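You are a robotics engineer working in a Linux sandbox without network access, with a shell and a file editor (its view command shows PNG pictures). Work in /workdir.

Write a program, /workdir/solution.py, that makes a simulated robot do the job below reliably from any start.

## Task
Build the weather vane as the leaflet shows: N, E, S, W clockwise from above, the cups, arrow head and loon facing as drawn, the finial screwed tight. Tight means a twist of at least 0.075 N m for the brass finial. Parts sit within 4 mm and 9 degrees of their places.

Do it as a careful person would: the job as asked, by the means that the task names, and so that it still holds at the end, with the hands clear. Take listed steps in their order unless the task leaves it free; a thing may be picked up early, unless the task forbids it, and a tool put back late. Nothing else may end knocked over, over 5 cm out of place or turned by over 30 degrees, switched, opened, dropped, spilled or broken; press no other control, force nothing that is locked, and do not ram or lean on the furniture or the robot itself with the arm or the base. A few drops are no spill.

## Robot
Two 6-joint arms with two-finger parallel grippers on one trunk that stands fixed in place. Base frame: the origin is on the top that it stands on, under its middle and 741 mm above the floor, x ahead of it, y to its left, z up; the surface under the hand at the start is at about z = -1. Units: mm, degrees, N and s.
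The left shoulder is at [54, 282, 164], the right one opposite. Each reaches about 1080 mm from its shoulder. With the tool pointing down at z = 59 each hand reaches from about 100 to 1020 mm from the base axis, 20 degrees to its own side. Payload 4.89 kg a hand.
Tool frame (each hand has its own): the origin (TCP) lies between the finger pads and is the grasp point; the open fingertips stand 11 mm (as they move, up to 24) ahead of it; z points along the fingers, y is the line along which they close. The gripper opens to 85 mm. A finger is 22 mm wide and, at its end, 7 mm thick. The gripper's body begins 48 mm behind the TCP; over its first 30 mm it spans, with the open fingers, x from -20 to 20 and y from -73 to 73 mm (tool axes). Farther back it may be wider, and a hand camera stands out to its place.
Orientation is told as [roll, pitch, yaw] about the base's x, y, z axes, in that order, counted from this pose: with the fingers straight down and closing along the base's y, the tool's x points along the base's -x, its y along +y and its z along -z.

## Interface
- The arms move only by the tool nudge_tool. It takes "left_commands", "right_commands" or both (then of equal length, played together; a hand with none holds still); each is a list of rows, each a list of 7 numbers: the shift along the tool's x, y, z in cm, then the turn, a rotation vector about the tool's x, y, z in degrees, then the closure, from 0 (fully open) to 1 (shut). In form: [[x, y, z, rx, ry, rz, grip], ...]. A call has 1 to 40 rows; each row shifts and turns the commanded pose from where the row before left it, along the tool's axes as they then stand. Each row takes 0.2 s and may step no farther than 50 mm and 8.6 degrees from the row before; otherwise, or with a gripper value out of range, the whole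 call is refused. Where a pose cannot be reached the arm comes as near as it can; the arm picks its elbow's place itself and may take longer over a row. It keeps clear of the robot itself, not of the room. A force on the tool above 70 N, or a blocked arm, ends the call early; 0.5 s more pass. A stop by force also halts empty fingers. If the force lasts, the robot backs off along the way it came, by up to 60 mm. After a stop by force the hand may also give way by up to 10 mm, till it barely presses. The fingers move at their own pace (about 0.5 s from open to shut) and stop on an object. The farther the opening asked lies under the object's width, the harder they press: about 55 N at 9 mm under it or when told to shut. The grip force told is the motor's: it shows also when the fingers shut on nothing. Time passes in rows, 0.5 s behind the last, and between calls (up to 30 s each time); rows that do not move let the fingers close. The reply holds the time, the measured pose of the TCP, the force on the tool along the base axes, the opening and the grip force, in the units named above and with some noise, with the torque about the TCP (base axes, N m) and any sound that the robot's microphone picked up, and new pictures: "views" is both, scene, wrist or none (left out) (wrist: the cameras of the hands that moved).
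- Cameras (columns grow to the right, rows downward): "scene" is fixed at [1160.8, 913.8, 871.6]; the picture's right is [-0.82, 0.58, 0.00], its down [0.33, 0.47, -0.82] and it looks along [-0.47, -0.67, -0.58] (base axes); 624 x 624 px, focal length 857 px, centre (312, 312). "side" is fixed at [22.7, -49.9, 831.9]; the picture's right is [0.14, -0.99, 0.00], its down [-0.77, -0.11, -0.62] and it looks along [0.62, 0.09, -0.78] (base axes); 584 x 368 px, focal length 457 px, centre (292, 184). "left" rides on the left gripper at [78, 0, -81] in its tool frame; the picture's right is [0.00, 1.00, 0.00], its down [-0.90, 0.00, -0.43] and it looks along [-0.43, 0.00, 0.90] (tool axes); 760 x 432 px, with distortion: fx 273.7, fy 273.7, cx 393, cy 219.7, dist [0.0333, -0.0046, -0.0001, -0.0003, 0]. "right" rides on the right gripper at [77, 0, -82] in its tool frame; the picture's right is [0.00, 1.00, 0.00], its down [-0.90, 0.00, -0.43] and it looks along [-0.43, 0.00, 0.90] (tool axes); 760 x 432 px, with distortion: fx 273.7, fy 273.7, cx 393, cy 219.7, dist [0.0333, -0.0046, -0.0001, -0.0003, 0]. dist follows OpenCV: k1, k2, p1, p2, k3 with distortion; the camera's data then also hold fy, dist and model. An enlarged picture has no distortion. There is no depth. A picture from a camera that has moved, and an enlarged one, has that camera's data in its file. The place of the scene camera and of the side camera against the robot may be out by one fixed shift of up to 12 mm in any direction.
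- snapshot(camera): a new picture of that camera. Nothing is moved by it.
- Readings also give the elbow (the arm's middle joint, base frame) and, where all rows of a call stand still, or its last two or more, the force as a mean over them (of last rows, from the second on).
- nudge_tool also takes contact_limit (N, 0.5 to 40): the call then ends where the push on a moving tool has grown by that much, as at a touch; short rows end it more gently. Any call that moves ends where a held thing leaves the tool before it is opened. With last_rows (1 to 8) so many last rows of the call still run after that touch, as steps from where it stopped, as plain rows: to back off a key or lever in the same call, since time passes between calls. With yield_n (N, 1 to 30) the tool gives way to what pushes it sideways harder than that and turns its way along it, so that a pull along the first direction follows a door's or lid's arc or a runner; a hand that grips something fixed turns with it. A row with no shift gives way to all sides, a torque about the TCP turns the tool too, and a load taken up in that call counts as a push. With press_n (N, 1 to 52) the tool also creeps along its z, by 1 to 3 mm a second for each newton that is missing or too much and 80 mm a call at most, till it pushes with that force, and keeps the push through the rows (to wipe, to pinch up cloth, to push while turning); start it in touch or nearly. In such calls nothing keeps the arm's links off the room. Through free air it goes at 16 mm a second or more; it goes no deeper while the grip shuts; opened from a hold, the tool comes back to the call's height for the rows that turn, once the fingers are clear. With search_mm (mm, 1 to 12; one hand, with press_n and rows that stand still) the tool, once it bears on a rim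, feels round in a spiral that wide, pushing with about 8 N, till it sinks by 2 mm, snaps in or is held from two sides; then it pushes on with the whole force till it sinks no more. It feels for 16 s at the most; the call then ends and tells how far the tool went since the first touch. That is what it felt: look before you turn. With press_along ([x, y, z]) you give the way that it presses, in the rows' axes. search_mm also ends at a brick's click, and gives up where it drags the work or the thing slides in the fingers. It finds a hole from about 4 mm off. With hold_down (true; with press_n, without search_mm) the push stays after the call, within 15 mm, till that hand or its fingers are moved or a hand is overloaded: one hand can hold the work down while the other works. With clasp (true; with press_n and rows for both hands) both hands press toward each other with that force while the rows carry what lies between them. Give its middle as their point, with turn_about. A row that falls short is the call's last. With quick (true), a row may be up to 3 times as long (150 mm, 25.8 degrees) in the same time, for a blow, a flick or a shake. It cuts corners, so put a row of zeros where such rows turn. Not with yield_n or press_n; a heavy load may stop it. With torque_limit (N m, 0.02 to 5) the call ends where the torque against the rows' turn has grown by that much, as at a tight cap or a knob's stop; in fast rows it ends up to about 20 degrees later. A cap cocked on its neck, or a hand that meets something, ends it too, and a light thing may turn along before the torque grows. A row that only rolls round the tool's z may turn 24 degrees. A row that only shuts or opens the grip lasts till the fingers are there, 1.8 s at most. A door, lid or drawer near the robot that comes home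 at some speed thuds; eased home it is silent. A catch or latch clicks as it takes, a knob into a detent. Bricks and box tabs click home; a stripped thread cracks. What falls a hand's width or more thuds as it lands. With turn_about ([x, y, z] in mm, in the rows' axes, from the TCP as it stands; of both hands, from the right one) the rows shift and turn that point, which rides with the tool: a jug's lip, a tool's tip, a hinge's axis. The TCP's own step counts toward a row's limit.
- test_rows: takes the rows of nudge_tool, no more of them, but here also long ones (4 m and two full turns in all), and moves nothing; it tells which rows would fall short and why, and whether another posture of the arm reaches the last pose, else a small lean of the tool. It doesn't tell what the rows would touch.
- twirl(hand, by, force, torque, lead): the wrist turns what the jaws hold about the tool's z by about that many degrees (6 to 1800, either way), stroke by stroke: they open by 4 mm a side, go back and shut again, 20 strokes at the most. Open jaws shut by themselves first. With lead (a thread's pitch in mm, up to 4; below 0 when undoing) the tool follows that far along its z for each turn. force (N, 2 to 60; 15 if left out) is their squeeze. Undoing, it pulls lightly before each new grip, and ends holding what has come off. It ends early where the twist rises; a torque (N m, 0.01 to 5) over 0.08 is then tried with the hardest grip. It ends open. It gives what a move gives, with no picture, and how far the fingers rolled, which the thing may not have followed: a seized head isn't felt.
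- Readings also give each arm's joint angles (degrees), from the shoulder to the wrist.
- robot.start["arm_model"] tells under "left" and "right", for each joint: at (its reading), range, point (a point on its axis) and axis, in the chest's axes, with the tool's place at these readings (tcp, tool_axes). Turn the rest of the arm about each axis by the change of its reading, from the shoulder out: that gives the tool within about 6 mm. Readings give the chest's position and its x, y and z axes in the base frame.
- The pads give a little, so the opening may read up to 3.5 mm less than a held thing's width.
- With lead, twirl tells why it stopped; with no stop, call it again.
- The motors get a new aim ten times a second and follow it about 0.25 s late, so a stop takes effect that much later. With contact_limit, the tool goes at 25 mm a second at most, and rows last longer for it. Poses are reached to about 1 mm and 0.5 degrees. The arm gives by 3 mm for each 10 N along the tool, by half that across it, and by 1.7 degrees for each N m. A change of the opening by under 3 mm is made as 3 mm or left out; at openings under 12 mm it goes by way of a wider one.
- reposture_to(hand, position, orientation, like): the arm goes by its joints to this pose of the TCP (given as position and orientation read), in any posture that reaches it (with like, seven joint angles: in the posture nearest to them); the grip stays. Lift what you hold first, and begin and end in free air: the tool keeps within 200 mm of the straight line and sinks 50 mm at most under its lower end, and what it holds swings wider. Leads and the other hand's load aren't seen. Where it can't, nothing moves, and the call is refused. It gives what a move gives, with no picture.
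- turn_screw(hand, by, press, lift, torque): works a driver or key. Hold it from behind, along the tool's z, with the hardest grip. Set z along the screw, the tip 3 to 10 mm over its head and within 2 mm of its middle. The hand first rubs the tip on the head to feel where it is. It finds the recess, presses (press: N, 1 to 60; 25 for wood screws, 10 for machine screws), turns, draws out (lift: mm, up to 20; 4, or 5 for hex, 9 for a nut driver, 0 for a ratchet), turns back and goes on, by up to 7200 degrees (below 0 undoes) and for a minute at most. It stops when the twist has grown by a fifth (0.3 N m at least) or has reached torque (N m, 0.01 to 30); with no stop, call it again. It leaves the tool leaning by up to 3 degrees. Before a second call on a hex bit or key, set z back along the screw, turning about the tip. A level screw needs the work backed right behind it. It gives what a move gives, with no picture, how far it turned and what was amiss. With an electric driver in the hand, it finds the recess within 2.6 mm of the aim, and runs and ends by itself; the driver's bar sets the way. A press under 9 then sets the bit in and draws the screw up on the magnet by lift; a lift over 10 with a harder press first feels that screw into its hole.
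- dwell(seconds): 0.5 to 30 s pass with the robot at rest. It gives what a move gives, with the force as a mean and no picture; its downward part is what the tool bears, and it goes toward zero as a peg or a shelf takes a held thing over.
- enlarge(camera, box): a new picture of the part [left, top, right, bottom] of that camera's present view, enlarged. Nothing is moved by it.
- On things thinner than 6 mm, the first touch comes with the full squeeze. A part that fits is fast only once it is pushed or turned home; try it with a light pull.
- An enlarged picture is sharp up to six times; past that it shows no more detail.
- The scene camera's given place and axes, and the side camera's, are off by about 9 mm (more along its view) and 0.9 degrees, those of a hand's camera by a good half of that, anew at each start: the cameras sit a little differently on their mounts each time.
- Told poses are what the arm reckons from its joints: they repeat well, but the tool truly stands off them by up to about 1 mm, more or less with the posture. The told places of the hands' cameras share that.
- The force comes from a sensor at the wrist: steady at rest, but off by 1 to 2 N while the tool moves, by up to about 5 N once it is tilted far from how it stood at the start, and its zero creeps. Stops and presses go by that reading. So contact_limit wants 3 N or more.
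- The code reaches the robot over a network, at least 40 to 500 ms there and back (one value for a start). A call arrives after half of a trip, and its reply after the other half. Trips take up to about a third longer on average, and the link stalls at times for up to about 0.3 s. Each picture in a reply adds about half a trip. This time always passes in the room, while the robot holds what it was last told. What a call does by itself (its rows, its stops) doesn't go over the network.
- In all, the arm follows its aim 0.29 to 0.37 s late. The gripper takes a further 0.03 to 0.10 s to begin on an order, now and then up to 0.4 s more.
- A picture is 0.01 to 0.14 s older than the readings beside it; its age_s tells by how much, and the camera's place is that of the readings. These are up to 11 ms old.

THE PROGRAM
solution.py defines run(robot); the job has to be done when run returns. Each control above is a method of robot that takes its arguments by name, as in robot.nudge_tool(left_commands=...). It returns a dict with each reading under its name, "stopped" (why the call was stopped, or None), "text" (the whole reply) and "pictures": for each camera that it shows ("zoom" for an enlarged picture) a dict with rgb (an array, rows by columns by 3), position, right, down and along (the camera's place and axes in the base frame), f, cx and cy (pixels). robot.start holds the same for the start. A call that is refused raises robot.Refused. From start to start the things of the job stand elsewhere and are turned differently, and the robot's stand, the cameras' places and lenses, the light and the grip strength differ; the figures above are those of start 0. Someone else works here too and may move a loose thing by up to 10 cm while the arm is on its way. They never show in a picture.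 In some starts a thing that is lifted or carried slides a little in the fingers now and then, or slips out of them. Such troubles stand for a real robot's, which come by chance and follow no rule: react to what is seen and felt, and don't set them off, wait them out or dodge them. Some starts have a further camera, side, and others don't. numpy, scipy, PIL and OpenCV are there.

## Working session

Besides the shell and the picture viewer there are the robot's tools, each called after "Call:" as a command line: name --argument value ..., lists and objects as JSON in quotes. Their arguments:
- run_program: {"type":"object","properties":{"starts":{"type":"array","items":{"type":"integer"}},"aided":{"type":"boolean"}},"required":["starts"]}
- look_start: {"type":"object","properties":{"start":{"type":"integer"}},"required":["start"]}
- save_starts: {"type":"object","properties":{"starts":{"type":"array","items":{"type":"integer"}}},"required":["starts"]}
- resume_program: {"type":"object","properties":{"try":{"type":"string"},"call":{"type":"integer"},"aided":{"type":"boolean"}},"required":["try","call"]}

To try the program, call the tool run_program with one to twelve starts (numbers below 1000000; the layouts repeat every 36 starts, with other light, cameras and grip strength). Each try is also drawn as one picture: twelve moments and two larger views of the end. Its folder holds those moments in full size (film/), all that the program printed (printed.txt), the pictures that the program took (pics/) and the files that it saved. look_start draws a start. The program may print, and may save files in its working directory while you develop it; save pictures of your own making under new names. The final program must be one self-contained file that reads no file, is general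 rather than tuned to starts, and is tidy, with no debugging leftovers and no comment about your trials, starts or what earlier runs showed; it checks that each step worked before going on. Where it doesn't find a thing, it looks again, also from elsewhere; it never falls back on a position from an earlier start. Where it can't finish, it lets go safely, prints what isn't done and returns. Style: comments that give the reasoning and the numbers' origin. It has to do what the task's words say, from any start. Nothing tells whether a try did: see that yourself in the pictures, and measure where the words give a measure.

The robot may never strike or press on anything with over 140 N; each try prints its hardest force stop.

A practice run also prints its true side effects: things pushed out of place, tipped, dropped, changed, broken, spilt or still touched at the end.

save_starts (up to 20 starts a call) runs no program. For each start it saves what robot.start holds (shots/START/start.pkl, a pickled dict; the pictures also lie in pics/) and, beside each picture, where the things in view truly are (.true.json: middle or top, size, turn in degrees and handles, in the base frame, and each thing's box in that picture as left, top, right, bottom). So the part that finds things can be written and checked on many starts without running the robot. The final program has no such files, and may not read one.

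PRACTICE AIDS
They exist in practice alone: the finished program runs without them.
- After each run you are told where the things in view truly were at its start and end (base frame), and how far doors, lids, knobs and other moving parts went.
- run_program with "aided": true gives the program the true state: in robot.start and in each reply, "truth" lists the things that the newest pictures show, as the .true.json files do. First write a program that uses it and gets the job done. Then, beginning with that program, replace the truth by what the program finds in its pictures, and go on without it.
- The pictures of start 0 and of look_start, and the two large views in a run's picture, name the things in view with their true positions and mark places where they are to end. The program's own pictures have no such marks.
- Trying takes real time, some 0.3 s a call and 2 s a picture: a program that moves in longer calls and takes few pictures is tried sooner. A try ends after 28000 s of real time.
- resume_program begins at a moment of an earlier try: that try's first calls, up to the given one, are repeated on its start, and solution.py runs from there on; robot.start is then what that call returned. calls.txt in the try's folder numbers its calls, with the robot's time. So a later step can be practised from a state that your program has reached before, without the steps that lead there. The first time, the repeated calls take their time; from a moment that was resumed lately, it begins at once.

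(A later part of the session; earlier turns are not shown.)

```bash
cd /workdir && cat src/c_vision.py && cat w/dev.py && cat w/lib0.py
```

```text
# ------------------------------------------------------------------------------------------------
# Seeing: a shape's edges are fitted to the edges in enlarged pictures
# ------------------------------------------------------------------------------------------------

def camera_pose(picture):
    """The told pose of a picture's camera: its axes are right, down and along."""
    axes = np.column_stack([picture["right"], picture["down"], picture["along"]])
    matrix = pose(picture["position"])
    matrix[:3, :3] = Rotation.from_matrix(axes).as_matrix()
    return matrix


class View:
    """An enlarged picture (these have no distortion) and the pose of its camera."""

    def __init__(self, picture, mounting_error=np.eye(4)):
        self.rgb = np.asarray(picture["rgb"])
        self.told = camera_pose(picture)
        self.camera = self.told @ mounting_error
        self.focal = float(picture["f"])
        self.centre = np.array([picture["cx"], picture["cy"]], float) - 0.5
        self.size = np.array(self.rgb.shape[1::-1])
        self._edges = {}

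    def pixels(self, points, camera=None):
        local = carry(inverse(self.camera if camera is None else camera), points)
        return self.centre + self.focal * local[..., :2] / np.maximum(local[..., 2:], 1.0)

    def on_level(self, pixels, z):
        """Where the rays through these pixels meet the level z."""
        flat = (np.asarray(pixels, float) - self.centre) / self.focal
        rays = np.concatenate([flat, np.ones_like(flat[..., :1])], -1) @ self.camera[:3, :3].T
        return self.camera[:3, 3] + rays * (z - self.camera[2, 3]) / rays[..., 2:]

    def px_per_mm(self, point):
        return self.focal / max(carry(inverse(self.camera), point)[2], 1.0)

    def edges(self, blur):
        """Colour gradient as strength * (cos, sin) of twice its angle, so that its sign drops out."""
        if blur not in self._edges:
            # The root lifts the faint edges between the faces of black parts.
            image = cv2.GaussianBlur(np.sqrt(self.rgb.astype(np.float32) * 255 + 1000), (0, 0), blur)
            gx, gy = (cv2.Sobel(image, -1, *order, scale=blur / 8) for order in ((1, 0), (0, 1)))
            xx, yy, xy = (gx * gx).sum(2), (gy * gy).sum(2), (gx * gy).sum(2)
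            self._edges[blur] = np.dstack([xx - yy, 2 * xy]) / np.sqrt(xx + yy + 1e-3)[..., None]
        return self._edges[blur]


class Outline:
    """The edge points of a placed shape that a view shows, with their pixels and edge normals.

    `screens` are the (shape, pose) pairs of other things that may stand in front of it.
    """

    def __init__(self, view, shape, place, screens=(), camera=None, most=500):
        camera = view.camera if camera is None else camera
        eye = carry(inverse(place), camera[:3, 3])
        front1 = ((eye - shape.points) * shape.n1).sum(1) > 0
        front2 = ((eye - shape.points) * shape.n2).sum(1) > 0
        index = np.flatnonzero((front1 != front2) | (shape.sharp & front1))
        index = index[::1 + len(index) // most]
        index = index[~shape.hides(shape.points[index], eye)]
        whole = max(len(index), 1)
        world = carry(place, shape.points[index])
        pixels = view.pixels(world, camera)
        shown = ((pixels > 3) & (pixels < view.size - 4)).all(1)
        for screen, where in screens:
            local = inverse(where)
            shown[shown] = ~screen.hides(carry(local, world[shown]), carry(local, camera[:3, 3]))
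        index, world, self.pixels = index[shown], world[shown], pixels[shown]
        run = view.pixels(world + shape.tangents[index] @ place[:3, :3].T, camera) - self.pixels
        stretch = np.linalg.norm(run, axis=1) + 1e-9
        self.points = shape.points[index]
        self.normals = run[:, ::-1] * (1, -1) / stretch[:, None]
        self.doubled = np.column_stack([self.normals[:, 0] ** 2 - self.normals[:, 1] ** 2,
                                        2 * self.normals[:, 0] * self.normals[:, 1]])
        # An edge between two visible faces may have no contrast, so it counts half.
        self.weights = shape.lengths[index] * stretch * np.where(front1[index] == front2[index], 0.5, 1)
        self.weights /= self.weights.mean() if len(index) else 1
        self.shown = len(index) / whole

    def profiles(self, view, offsets, blur):
        """Edge strength across each point, at these pixel offsets along its normal."""
        if not len(self.pixels):
            return np.zeros((0, len(offsets)))
        at = (self.pixels[:, None] + offsets[:, None] * self.normals[:, None]).astype(np.float32)
        sampled = cv2.remap(view.edges(blur), at[..., 0], at[..., 1], cv2.INTER_LINEAR)
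        return np.maximum((sampled * self.doubled[:, None]).sum(2), 0)


EDGE = 4.0  # strength that counts as half an edge: grain and wood give under 2, outlines 10 to 40


def adjust(sights, start, spread, reaches):
    """Fit numbers on which poses depend, so that the shapes' edges fall on those in the pictures.

    A sight is (view, shape, screens, poses), where poses(numbers) gives the shape's pose and the
    camera's. `spread` tells how far each number may be from its start, and `reaches` how far
    (mm) edges are sought in each round.
    """
    start, spread = np.asarray(start, float), np.asarray(spread, float)
    numbers = start.copy()
    for reach in reaches:
        found = []
        for view, shape, screens, poses in sights:
            place, camera = poses(numbers)
            outline = Outline(view, shape, place, screens, camera)
            zoom = view.px_per_mm(carry(place, shape.middle))
            span = int(np.clip(2 * reach * zoom, 4, 90))
            profile = outline.profiles(view, np.arange(-span, span + 1.0), 2 if span > 16 else 1)
            before, mid, after = profile[:, :-2], profile[:, 1:-1], profile[:, 2:]
            peak = (mid >= before) & (mid > after)
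            offset = np.arange(1 - span, span) + np.where(
                peak, (after - before) / (2 * (2 * mid - before - after) + 1e-6), 0)
            strength = peak * mid ** 2 / (mid ** 2 + EDGE ** 2) * np.minimum(mid / 25, 1) ** 0.3
            found.append((view, poses, outline, offset, strength, zoom))
        for width in (reach, reach * 0.7, reach * 0.5):
            normal, pull = np.diag(1 / spread ** 2), (start - numbers) / spread ** 2
            for view, poses, outline, offset, strength, zoom in found:
                def across(trial):
                    place, camera = poses(trial)
                    moved = view.pixels(carry(place, outline.points), camera) - outline.pixels
                    return (moved * outline.normals).sum(1)

                now = across(numbers)
                slopes = np.column_stack([(across(numbers + 0.01 * way) - now) / 0.01
                                          for way in np.diag(spread)]) / spread
                sigma = max(width * zoom, 1.0)
                liking = strength * np.exp(-0.5 * ((offset - now[:, None]) / sigma) ** 2)
                best = np.arange(len(now)), liking.argmax(1)
                # Neighbouring points share their errors, hence the generous 2 px of noise each.
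                weight = outline.weights * liking[best] / (4 + sigma ** 2)
                normal += slopes.T @ (slopes * weight[:, None])
                pull += slopes.T @ (weight * (offset[best] - now))
            numbers += np.linalg.solve(normal, pull)
    return numbers


def agreement(view, shape, place, screens=()):
    """The share (0 to 1) of a placed shape's visible edges that the picture shows too."""
    outline = Outline(view, shape, place, screens)
    if outline.shown < 0.15:
        return 0.0
    slack = max(0.45 * view.px_per_mm(carry(place, shape.middle)), 1.0)
    strength = outline.profiles(view, np.linspace(-slack, slack, 7), 1).max(1)
    return float(np.average(strength ** 2 / (strength ** 2 + EDGE ** 2), weights=outline.weights))


def refine(views, shape, place, spread, screens=(), reaches=(2.0, 1.0, 0.5, 0.3)):
    """The best pose near `place`; spread holds 3 shifts and 3 turns along the base's axes."""
    pivot = place[:3, 3]

    def moved(numbers):
        return pose(pivot + numbers[:3], numbers[3:]) @ shifted(place, -pivot)

    sights = [(view, shape, screens, lambda numbers, view=view: (moved(numbers), view.camera))
              for view in views]
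    place = moved(adjust(sights, np.zeros(6), np.maximum(spread, 1e-3), reaches))
    return place, np.mean([agreement(view, shape, place, screens) for view in views])
import sys, pickle, glob
sys.path.insert(0,'/workdir/w')
for f in ['a_geometry','b_parts','c_vision']:
    try: src=open(f'/workdir/src/{f}.py').read()
    except FileNotFoundError: continue
    exec(compile(src,f,'exec'))
from orth import orth, ld, sheet
np.set_printoptions(precision=2,suppress=True,linewidth=200)
def draw(view,items,k=1,crop=False,name=''):
    im=cv2.resize(view.rgb[:,:,::-1],None,fx=k,fy=k,interpolation=cv2.INTER_CUBIC); im=(255*(im/255.)**0.75).astype('u1')
    allp=[]
    for it in items:
        o=Outline(view,it[0],it[1],it[2] if len(it)>2 else (),most=3000)
        for p in o.pixels: cv2.circle(im,tuple(int(v) for v in np.round(((p+.5)*k-.5)*8)),8,(0,255,0),-1,cv2.LINE_AA,3)
        allp.append(o.pixels)
    if crop:
        p=np.vstack(allp)*k
        if len(p):
            lo=np.maximum(p.min(0)-20,0).astype(int); hi=(p.max(0)+20).astype(int); im=im[lo[1]:hi[1],lo[0]:hi[0]].copy()
    cv2.putText(im,name,(3,14),0,.5,(255,0,255),2)
    return im
def fixed(pic,D):
    c=camera_pose(pic)@D; p=dict(pic); p.update(position=c[:3,3],right=c[:3,0],down=c[:3,1],along=c[:3,2]); return p
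import numpy as np, cv2, json, pickle
from scipy.spatial.transform import Rotation as Rot
R0=np.diag([-1.,1,-1])
def rpy(o): return Rot.from_euler('xyz',o,degrees=True).as_matrix()@R0
def tool(yaw,tilt=0):
    # tilt>0: camera side goes up (fingers swing towards the camera side)
    return Rot.from_euler('z',yaw,degrees=True).as_matrix()@Rot.from_euler('y',tilt,degrees=True).as_matrix()@R0
class Arm:
    def __init__(s,robot,side):
        s.robot=robot; s.side=side; s.r=robot.start; s.grip=0.
        s.p=np.array(s.r[side+'_position']); s.R=rpy(s.r[side+'_orientation'])
    def sync(s):
        s.p=np.array(s.r[s.side+'_position']); s.R=rpy(s.r[s.side+'_orientation'])
    def go(s,p,R=None,step=35,astep=7,**kw):
        p=np.array(p,float); R=s.R if R is None else R
        rv=Rot.from_matrix(s.R.T@R).as_rotvec()
        n=int(max(1,np.ceil(np.linalg.norm(p-s.p)/step),np.ceil(np.degrees(np.linalg.norm(rv))/astep)))
        rows=[]; Rc=s.R.copy()
        for i in range(n):
            rows.append([*(Rc.T@(p-s.p)/n/10),*np.degrees(rv/n),s.grip]); Rc=Rc@Rot.from_rotvec(rv/n).as_matrix()
        for k in range(0,n,40):
            s.r=s.robot.nudge_tool(**{s.side+'_commands':[list(map(float,x)) for x in rows[k:k+40]]},**kw)
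            if s.r['stopped']: print('STOP',s.r['stopped']); s.sync(); return s.r
        s.p=p; s.R=R
        e=np.array(s.r[s.side+'_position'])-p; ea=np.degrees(Rot.from_matrix(rpy(s.r[s.side+'_orientation'])@R.T).as_rotvec())
        print(s.side,'at',p.round(1),'err',e.round(2),ea.round(2),'t',s.r['time_s'],s.r[s.side+'_joint angles'])
        if np.linalg.norm(e)>3: print(s.r['text']); s.sync()
        return s.r
    def setgrip(s,gap):
        s.grip=float(np.clip(1-gap/85,0,1))
        s.r=s.robot.nudge_tool(**{s.side+'_commands':[[0,0,0,0,0,0,s.grip]]}); return s.r
def proj(c,P):
    d=np.array(P,float)-c['position']; z=d@c['along']
    return np.array([c['cx']+c['f']*(d@c['right'])/z,c['cy']+c['f']*(d@c['down'])/z]),z
CAM=np.array([78,0,-81.]); ALONG=np.array([-0.43,0,0.903]); RIGHT=np.array([0,1.,0]); DOWN=np.array([-0.903,0,-0.43])
def camof(a): return dict(position=a.p+a.R@CAM,along=a.R@ALONG,right=a.R@RIGHT,down=a.R@DOWN,f=273.7,cx=393,cy=219.7)
def zoom(a,P,half,name=None,cam=None):
    c=cam or camof(a); uv,z=proj(c,P); h=half*c['f']/z; w=h*(760/432 if cam is None else 1)
    box=[int(uv[0]-w),int(uv[1]-h),int(uv[0]+w),int(uv[1]+h)]
    W,H=(760,432) if cam is None else cam['rgb'].shape[1::-1]
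    box=[max(0,box[0]),max(0,box[1]),min(W,box[2]),min(H,box[3])]
    r=a.robot.enlarge(camera=a.side if cam is None else cam['name'],box=box)
    pic=r['pictures']['zoom']
    if name:
        pic=dict(pic); pic['tcp']=np.array(a.r[a.side+'_position']); pic['R']=rpy(a.r[a.side+'_orientation']); pic['side']=a.side
        pickle.dump(pic,open(name+'.pkl','wb'))
    return pic
```

View /workdir/w/leaflet.png

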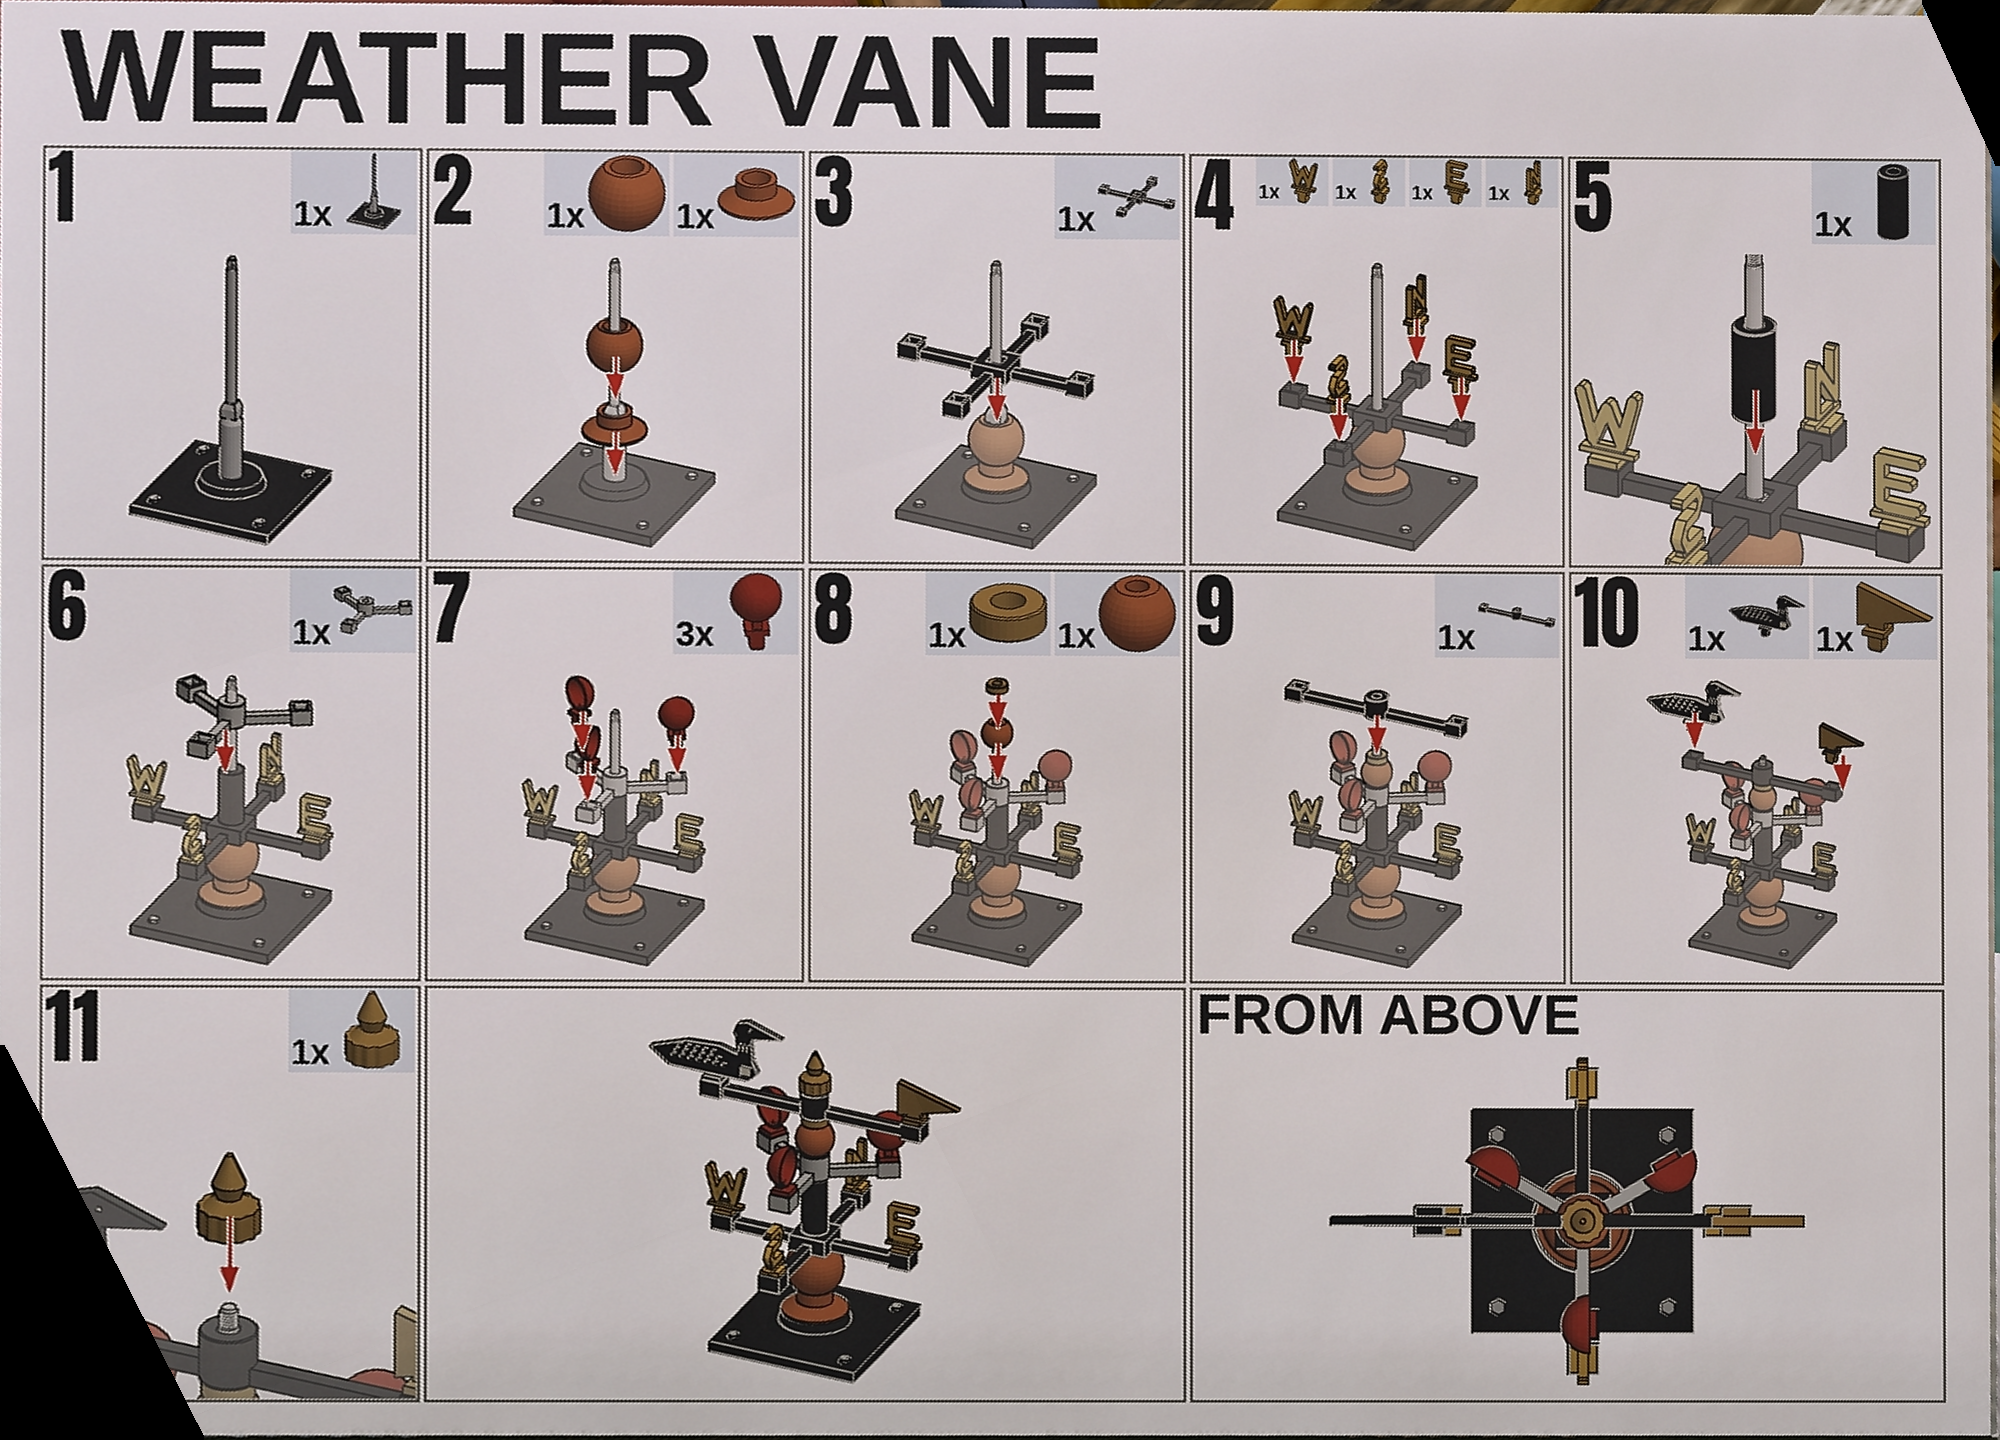

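```bash
cd /workdir && cat w/m6.py w/m7.py w/dims.py w/tab.py w/orth.py; python3 -c "
import cv2
im=cv2.imread('w/leaflet.png'); 
a=cv2.resize(im[290:565,1570:1945],None,fx=3,fy=3,interpolation=cv2.INTER_CUBIC)
cv2.imwrite('w/o.png',a)"
```

```text
from dims import *
D=pickle.load(open('D18.pkl','rb')); z0=5.2; A='005_start18'; B='006_start18'; Y=89.75
def VV(*l): return [V(a,b,D) for a,b in l]
sp=[1.5,1.5,.15,.05,.05,1]; spr=[1.5,1.5,.15,.05,.05,.01]
I=[]
def do(name,builder,dm,views,T,sp,scr=(),reaches=(2.5,1.5,1,.6,.4,.3,.3)):
    print(name); sh,P,_=fitdims(builder,dm,[(views,T,sp,scr)],reaches=reaches)
    for v in views[:2]:
        im=draw(v,[(sh,P[0],scr)],1.5,True,name); k=min(380/im.shape[0],380/im.shape[1]); I.append(cv2.resize(im,None,fx=k,fy=k,interpolation=cv2.INTER_AREA))
    return sh,P[0]
def skirt(R,h0,rn,zn,top,rb): return [turned((R,0),(R,h0),(rn+.01,zn)),turned((rn,zn),(rn,top))],[(circle(rb,top),UP)]
sl=Shape([turned((10.5,0),(10.5,47.5))])
do('skirt',skirt,dict(R=(27,1),h0=(1.5,.5),rn=(14.5,1),zn=(8,2),top=(19,1),rb=(10,1)),VV((A,'top_skirt'),(B,'side_skirt'),(B,'side_sleeve')),pose([645,-219,z0]),spr,[(sl,pose([573,-200,z0]))])
def ball(R,h,rb):
    a=np.linspace(-1,1,13)*np.arcsin(h/2/R); return [turned(*zip(R*np.cos(a),h/2+R*np.sin(a)))],[(circle(rb,h),UP)]
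do('ball',ball,dict(R=(23,1),h=(36.5,1),rb=(10,1)),VV((A,'top_ball'),(B,'side_ball')),pose([645,-133,z0]),spr)
do('sball',ball,dict(R=(15.5,1),h=(25,1),rb=(4.7,1)),VV((A,'top_sball'),(B,'side_sball'),(B,'mast_low')),pose([570,253,z0]),spr)
def tube(R,h,rb): return [turned((R,0),(R,h-.6),(R-.6,h))],[(circle(rb,h),UP)]
do('sleeve',tube,dict(R=(10.5,1),h=(48,1),rb=(4.7,1)),VV((A,'top_sleeve'),(B,'side_sleeve')),pose([573,-200,z0]),spr)
def ring(R,h,rb,z,rs): return [turned((R,z),(R,z+h-.6),(R-.6,z+h)),turned((rs,0),(rs,z-.001))],[(circle(rb,z+h),UP)]
do('ring',ring,dict(R=(10.5,1),h=(7.7,1),rb=(4.7,1),z=(7.5,.3),rs=(7.5,1)),VV((A,'top_ring'),(B,'side_ring')),pose([571,339,z0]),spr)
def fin(R,h,r1,r2,z2,r3,z3,r4,top): return [turned((R,0),(R,h)),turned((r1,h+.001),(r2,z2)),turned((r2+.001,z2),(r3,z3),(r4,top))],[]
do('finial',fin,dict(R=(11.3,1),h=(15,1),r1=(10.3,1),r2=(3.7,1),z2=(20,2),r3=(6.2,1),z3=(26,2),r4=(1.2,.5),top=(39,2)),VV((A,'top_finial'),(B,'side_finial')),pose([574,-73,z0]),[3,3,.15,.05,.05,.01],reaches=(4,3,2,1.5,1,.6,.4,.3))
def arms(n,L,w,h,m,aw,a0,a1,r0):
    so=[];ri=[]
    for k in range(n):
        S=spin(360/n*k); so+=[carry(S,box((L-w/2,L+w/2),w,(0,h))),carry(S,box((r0,L-w/2),aw,(a0,a1)))]; ri.append((carry(S,square(m,h)+[L,0,0]),UP))
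    return so,ri
def cross(H,hh,hb,**k):
    so,ri=arms(4,r0=H/2,**k); return so+[box(H,H,(0,hh))],ri+[(square(hb,hh),UP)]
def hub(n):
    def f(R,hh,rb,**k):
        so,ri=arms(n,r0=R-1,**k); return so+[turned((R,0),(R,hh-.6),(R-.6,hh))],ri+[(circle(rb,hh),UP)]
    return f
base=dict(w=(17.3,1),h=(13.4,.5),m=(12,1),aw=(7.4,1),a0=(1,1),a1=(9,1.5))
do('cross',cross,dict(H=(30.7,1),hh=(13.4,.5),hb=(13.7,1),L=(77,1),**base),VV((A,'top_cross'),('007_start18','lcal2'),(A,'top_crosshub'),('007_start18','lcal1'),('007_start18','rcal3')),pose([463,-132,z0],[0,0,Y+45]),sp)
do('rotor',hub(3),dict(R=(11.5,1),hh=(21,.5),rb=(4.7,1),L=(57,2),**base),VV((A,'top_rotor'),(B,'mast_low'),(A,'top_rotorhub'),('007_start18','rcal2')),pose([475,263,z0],[0,0,Y-90]),[3,3,.15,.05,.05,1],reaches=(5,4,2.5,1.5,1,.6,.4,.3))
do('bar',hub(2),dict(R=(11.5,1),hh=(21,.5),rb=(4.7,1),L=(86.5,1),**base),VV((A,'top_bar'),(B,'side2_bar')),pose([656,60,z0],[0,0,Y]),sp)
sheet(I,5,'o.png',1900)
from dims import *
D=pickle.load(open('D18.pkl','rb')); z0=5.2; A='005_start18'; B='006_start18'; Y=89.75; S=0.961
def VV(*l): return [V(a,b,D) for a,b in l]
sp=[1.5,1.5,.15,.05,.05,1]; spr=[1.5,1.5,.15,.05,.05,.01]
I=[]
def sc(b):
    def f(**k):
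        so,ri=b(**k); return [np.array(s)*S for s in so],[(np.array(p)*S,n) for p,n in ri]
    return f
def do(name,builder,dm,views,T,sp,scr=(),reaches=(2.5,1.5,1,.6,.4,.3,.3),show=2):
    print(name); sh,P,_=fitdims(sc(builder),dm,[(views,T,sp,scr)],reaches=reaches,step=1)
    for v in views[:show]:
        im=draw(v,[(sh,P[0],scr)],1.5,True,name); k=min(380/im.shape[0],380/im.shape[1]); I.append(cv2.resize(im,None,fx=k,fy=k,interpolation=cv2.INTER_AREA))
    return sh,P[0]
def arms(n,L,w,h,m,aw,a1,r0):
    so=[];ri=[]
    for k in range(n):
        S=spin(360/n*k); so+=[carry(S,box((L-w/2,L+w/2),w,(0,h))),carry(S,box((r0,L-w/2),aw,(0,a1)))]; ri.append((carry(S,square(m,h)+[L,0,0]),UP))
    return so,ri
def hub(n):
    def f(R,hh,rb,**k):
        so,ri=arms(n,r0=R-1,**k); return so+[turned((R,0),(R,hh-.6),(R-.6,hh))],ri+[(circle(rb,hh),UP)]
    return f
base=dict(w=(18,1),h=(14,.5),m=(12.4,1),aw=(7.7,1),a1=(8,1.5))
do('rotor',hub(3),dict(R=(12,1),hh=(22,.5),rb=(5,1),L=(60,2),**base),VV((A,'top_rotor'),(B,'mast_low'),(A,'top_rotorhub'),('007_start18','rcal2')),pose([448,263,z0],[0,0,Y-90]),[3,3,.15,.05,.05,1],reaches=(5,4,2.5,1.5,1,.6,.4,.3))
def fin(R,h,r1,r2,z2,r3,z3,r4,top): return [turned((R,0),(R,h)),turned((r1,h+.001),(r2,z2)),turned((r2+.001,z2),(r3,z3),(r4,top))],[]
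do('finial',fin,dict(R=(12,1),h=(13,1),r1=(11,1),r2=(4.5,1),z2=(17,1),r3=(6.7,1),z3=(23,1),r4=(1,.3),top=(37,1)),VV((A,'top_finial'),(B,'side_finial')),pose([581.9,-73.9,z0]),[1,1,.15,.05,.05,.01],reaches=(1.5,1,.6,.4,.3))
def mount(hw,hh,cw,ch): return [box(hw,hw,(0,hh)),box(cw,cw,(hh+.001,hh+ch))]
md=dict(hw=(19,1),hh=(14,1),cw=(16,1),ch=(4,1))
def stroke(a,b,t,w):
    o=circle(w/2/np.cos(np.pi/8),0,8); o=carry(spin(22.5),o)[:,:2]
    return plate(np.vstack([o+a,o+b]),t)
def letter(lines):
    def f(bw,bt,bh,t,w,hw,hh,cw,ch,**k):
        z=hh+ch; so=mount(hw,hh,cw,ch)+[box(bw,bt,(z+.001,z+bh))]
        for l in lines(**k):
            so+=[stroke(np.array(a)+1e-4*i,np.array(b)+2e-4*i,t,w) for i,(a,b) in enumerate(zip(l,l[1:]))]
        return so,[]
    return f
ld_=dict(bw=(29.5,1),bt=(6.5,1),bh=(4,1),t=(6,1),w=(5.2,.5),z0=(25,1),z1=(52,1),**md)
do('N',letter(lambda a,z0,z1:[[(-a,z0),(-a,z1),(a,z0),(a,z1)]]),dict(a=(11,1),**ld_),VV((B,'side_N'),(A,'top_N')),pose([500,-310,z0],[0,0,Y]),sp,reaches=(1.5,1,.6,.4,.3))
do('E',letter(lambda a,b,z0,z1:[[(a,z0),(-a,z0),(-a,z1),(a,z1)],[(-a,(z0+z1)/2),(b,(z0+z1)/2)]]),dict(a=(10,1),b=(5.5,1),**ld_),VV((B,'side_E'),(A,'top_E')),pose([654,-311,z0],[0,0,Y]),sp,reaches=(1.5,1,.6,.4,.3))
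do('W',letter(lambda a,b,zm,z0,z1:[[(-a,z1),(-b,z0),(0,zm),(b,z0),(a,z1)]]),dict(a=(14,1),b=(7,1),zm=(45,1),**ld_),VV((B,'side_W'),(A,'top_W')),pose([423,-309,z0],[0,0,Y]),sp,reaches=(1.5,1,.6,.4,.3))
do('S',letter(lambda a,b,c,d,e,z0,z1:[[(a,z1),(-b,z1),(-a,z1-c),(-e,(z0+z1)/2+d),(e,(z0+z1)/2-d),(a,z0+c),(b,z0),(-a,z0)]]),dict(a=(10,1),b=(6,1),e=(6,1),c=(7,1),d=(.7,1),**ld_),VV((B,'side_S'),(A,'top_S')),pose([577,-310,z0],[0,0,Y]),sp,reaches=(1.5,1,.6,.4,.3))
def cup(R,Ri,y,zc,**k):
    a=np.radians(np.arange(0,90,12)); M=pose([0,y,zc],[90,0,0])
    return mount(**k)+[carry(M,turned(*zip(R*np.cos(a),R*np.sin(a))))],[(carry(M,circle(Ri,0)),np.array([0,1.,0]))]
do('cup',cup,dict(R=(17,1),Ri=(15.5,1),y=(4.7,1),zc=(37,1),**md),VV((B,'side_cup3'),(B,'side2_cup3'),(A,'top_cup3')),pose([572,435,z0],[0,0,Y]),sp,show=3)
def arrow(x0,x1,z0,z1,t,sw,**k): return mount(**k)+[plate([(x0,z0),(x0,z1),(x1,(z0+z1)/2)],t),box(sw,t-.4,(18.01,26))],[]
do('arrow',arrow,dict(x0=(-13,2),x1=(38,2),z0=(20,2),z1=(48,2),t=(6,1),sw=(12,1),**md),VV((B,'side_arrow'),(A,'top_arrow')),pose([655,252,z0],[0,0,Y]),[3,3,.15,.05,.05,1],reaches=(4,3,2,1.5,1,.6,.4,.3))
pts=[(-55,32),(-38,19.5),(29,19.5),(37.5,27),(32.5,37.5),(5,45),(-24,43.5),(20,39),(33,37),(32,56),(19.5,57),(18,61),(20.5,68),(28.5,70.5),(57,60.5)]
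def loon(t,t2,hw,hh,cw,ch,**k):
    p=[(k[f'x{i}'],k[f'z{i}']) for i in range(len(pts))]
    return mount(hw,hh,cw,ch)+[plate(p[:7],t),plate(p[7:11],t2),plate(np.array(p[9:])+1e-3,t2+.001)],[]
dm=dict(t=(6,1),t2=(5.5,1),**md)
for i,p in enumerate(pts): dm[f'x{i}']=(p[0],1.5); dm[f'z{i}']=(p[1],1.5)
do('loon',loon,dm,VV((B,'side_loon'),(A,'top_loon')),pose([655,377,z0],[0,0,Y]),[3,3,.15,.05,.05,1],reaches=(4,3,2,1.5,1,.6,.4,.3))
sheet(I,5,'o.png',1900)
from dev import *
import inspect
g=open('/workdir/src/a_geometry.py').read(); g=g[g.index('class Shape'):]
g=g.replace('class Shape','class PShape').replace("self.points, self.n1, self.n2 = points[keep]","self.A,self.B,self.al=a[edge][keep],b[edge][keep],along[keep]\n        self.points, self.n1, self.n2 = points[keep]")
exec(g)
def verts(b):
    so,ri=b; return np.vstack(list(so)+[r[0] for r in ri])
def fitdims(builder,dims,groups,reaches=(2,1,.6,.4,.3,.3),step=1.2,extra=None,verbose=True):
    """dims: {name:(value,sd)}; groups: list of (views, pose0, spread6, screens); extra: {side:(D6 spread)} camera errors"""
    names=list(dims); x=[dims[n][0] for n in names]; sd=[dims[n][1] for n in names]; nd=len(x)
    for gr in groups: x+=[0]*6; sd+=list(gr[2])
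    ce={}
    for side in (extra or []): ce[side]=len(x); x+=[0]*6; sd+=[6,6,6,1,1,1]
    vo={}
    for gi,gr in enumerate(groups):
        for v in gr[0]: vo[id(v)]=len(x); x+=[0]*3; sd+=[getattr(v,'slop',0.2)]*3
    x0=np.array(x,float); sd=np.array(sd,float); x=x0.copy()
    B=lambda x: builder(**dict(zip(names,x[:nd])))
    def place(x,gi):
        p=groups[gi][1]; n=x[nd+6*gi:nd+6*gi+6]; return pose(p[:3,3]+n[:3],n[3:])@shifted(p,-p[:3,3])
    def cam(x,v):
        c=v.told@pose(x[ce[v.side]:ce[v.side]+3],x[ce[v.side]+3:ce[v.side]+6]) if ce else v.camera
        return shifted(c,x[vo[id(v)]:vo[id(v)]+3])
    for reach in reaches:
        b=B(x); sh=PShape(*b,step=step); V=verts(b); kd=cKDTree(V); ia=kd.query(sh.A)[1]; ib=kd.query(sh.B)[1]; kp=cKDTree(sh.points)
        dV=np.array([(verts(B(x+1e-3*np.eye(len(x))[k]))-V)/1e-3 for k in range(nd)]).reshape(nd,len(V),3); xb=x.copy()
        found=[]
        for gi,gr in enumerate(groups):
            for v in gr[0]:
                o=Outline(v,sh,place(x,gi),gr[3],cam(x,v),most=2000)
                if len(o.points)<5: continue
                i=kp.query(o.points)[1]; dP=dV[:,ia[i]]*(1-sh.al[i])[:,None]+dV[:,ib[i]]*sh.al[i][:,None]
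                zoom=v.px_per_mm(carry(place(x,gi),sh.middle)); span=int(np.clip(2*reach*zoom,4,90))
                pr=o.profiles(v,np.arange(-span,span+1.),2 if span>16 else 1); be,mid,af=pr[:,:-2],pr[:,1:-1],pr[:,2:]
                pk=(mid>=be)&(mid>af); off=np.arange(1-span,span)+np.where(pk,(af-be)/(2*(2*mid-be-af)+1e-6),0)
                found.append((gi,v,o,dP,off,pk*mid**2/(mid**2+EDGE**2)*np.minimum(mid/25,1)**.3,zoom))
        for width in (reach,reach*.7,reach*.5):
            N=np.diag(1/sd**2); pull=(x0-x)/sd**2
            for gi,v,o,dP,off,st,zoom in found:
                def across(t): return ((v.pixels(carry(place(t,gi),o.points+np.tensordot(t[:nd]-xb[:nd],dP,1)),cam(t,v))-o.pixels)*o.normals).sum(1)
                now=across(x); J=np.zeros((len(now),len(x)))
                ks=list(range(nd))+list(range(nd+6*gi,nd+6*gi+6))+list(range(vo[id(v)],vo[id(v)]+3))+(list(range(ce[v.side],ce[v.side]+6)) if ce else [])
                for k in ks: J[:,k]=(across(x+1e-3*np.eye(len(x))[k])-now)/1e-3
                sg=max(width*zoom,1.); lk=st*np.exp(-.5*((off-now[:,None])/sg)**2); be=np.arange(len(now)),lk.argmax(1)
                w=o.weights*lk[be]/(4+sg**2); N+=J.T@(J*w[:,None]); pull+=J.T@(w*(off[be]-now))
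            x+=np.linalg.solve(N,pull)
    e=np.sqrt(np.diag(np.linalg.inv(N)))
    if verbose: print('  '.join(f'{n}={x[k]:.2f}({e[k]:.2f})' for k,n in enumerate(names)))
    sh=Shape(*B(x),step=step); P=[place(x,gi) for gi in range(len(groups))]
    for gi,gr in enumerate(groups):
        for v in gr[0]: v.camera=cam(x,v)
        if verbose: print('   pose',P[gi][:3,3],turn_of(P[gi]),[round(agreement(v,sh,P[gi],gr[3]),2) for v in gr[0]], [x[vo[id(v)]:vo[id(v)]+3].round(2).tolist() for v in gr[0]] if ce else '')
    return sh,P,{s:x[k:k+6] for s,k in ce.items()}
def V(d,n,D=None):
    p=ld(d,n); v=View(p,np.eye(4) if D is None else pose(D[p['side']][:3],D[p['side']][3:])); v.side=p['side']; v.name=n; return v
import json, numpy as np, collections
def truth(i):
    T={}
    for c in ['scene','left','right','side']:
        try: d=json.load(open(f'/workdir/shots/{i}/pics/000_{c}.true.json'))
        except: continue
        for t in d['things']:
            T[(t['name'],tuple(t['centre']))]=t
    return list(T.values())
if __name__=='__main__':
    R=collections.defaultdict(list)
    for i in range(36):
        T=truth(i)
        f=[t for t in T if t['name']=='weather vane foot'][0]
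        print(i,len(T),f['centre'],f['size'],f['yaw'],f['foot_top_z'], ''.join(t['name'][0] for t in sorted([t for t in T if 'letter' in t['name']],key=lambda t:t['centre'][0])))
        a=np.radians(f['yaw']-90); Rm=np.array([[np.cos(a),np.sin(a)],[-np.sin(a),np.cos(a)]])
        for t in T:
            p=Rm@(np.array(t['centre'][:2])-f['centre'][:2])
            R[t['name']].append([*p,(t['yaw']-f['yaw']+180)%360-180,*t['size'],t['foot_top_z'][0]-f['foot_top_z'][0],t['foot_top_z'][1]-f['foot_top_z'][0],t['tilt']])
    np.set_printoptions(precision=1,suppress=True,linewidth=200)
    for k,v in R.items():
        v=np.array(v); print(k,len(v)); print('  min',v.min(0)); print('  max',v.max(0))
    print(set(k for i in range(36) for t in truth(i) for k in t))
import pickle, numpy as np, cv2
from sheet import sheet
def orth(pic,O,U,V,ur,vr,k,grid=5,lab=10,name=''):
    O,U,V=[np.array(x,float) for x in (O,U,V)]
    u=np.arange(ur[0],ur[1],1/k); v=np.arange(vr[1],vr[0],-1/k)
    P=O+u[None,:,None]*U+v[:,None,None]*V-pic['position']
    z=P@pic['along']; x=pic['cx']+pic['f']*(P@pic['right'])/z-.5; y=pic['cy']+pic['f']*(P@pic['down'])/z-.5
    im=cv2.remap(pic['rgb'][:,:,::-1].copy(),x.astype('f4'),y.astype('f4'),cv2.INTER_CUBIC)
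    im=(255*(im/255.)**0.75).astype('u1')
    ov=im.copy()
    for a in np.arange(np.ceil(ur[0]/grid)*grid,ur[1],grid):
        X=int(round((a-ur[0])*k)); cv2.line(ov,(X,0),(X,im.shape[0]),(255,255,0) if a%lab else (0,255,0),1)
    for a in np.arange(np.ceil(vr[0]/grid)*grid,vr[1],grid):
        Y=int(round((vr[1]-a)*k)); cv2.line(ov,(0,Y),(im.shape[1],Y),(255,255,0) if a%lab else (0,255,0),1)
    im=cv2.addWeighted(im,.7,ov,.3,0)
    for a in np.arange(np.ceil(ur[0]/lab)*lab,ur[1],lab): cv2.putText(im,'%d'%a,(int((a-ur[0])*k)-8,im.shape[0]-4),0,.42,(0,255,255),1)
    for a in np.arange(np.ceil(vr[0]/lab)*lab,vr[1],lab): cv2.putText(im,'%d'%a,(2,int((vr[1]-a)*k)+4),0,.42,(0,255,255),1)
    cv2.putText(im,name,(30,16),0,.55,(255,0,255),2)
    return im
def ld(d,n): return pickle.load(open(f'/workdir/runs/{d}/{n}.pkl','rb'))
```

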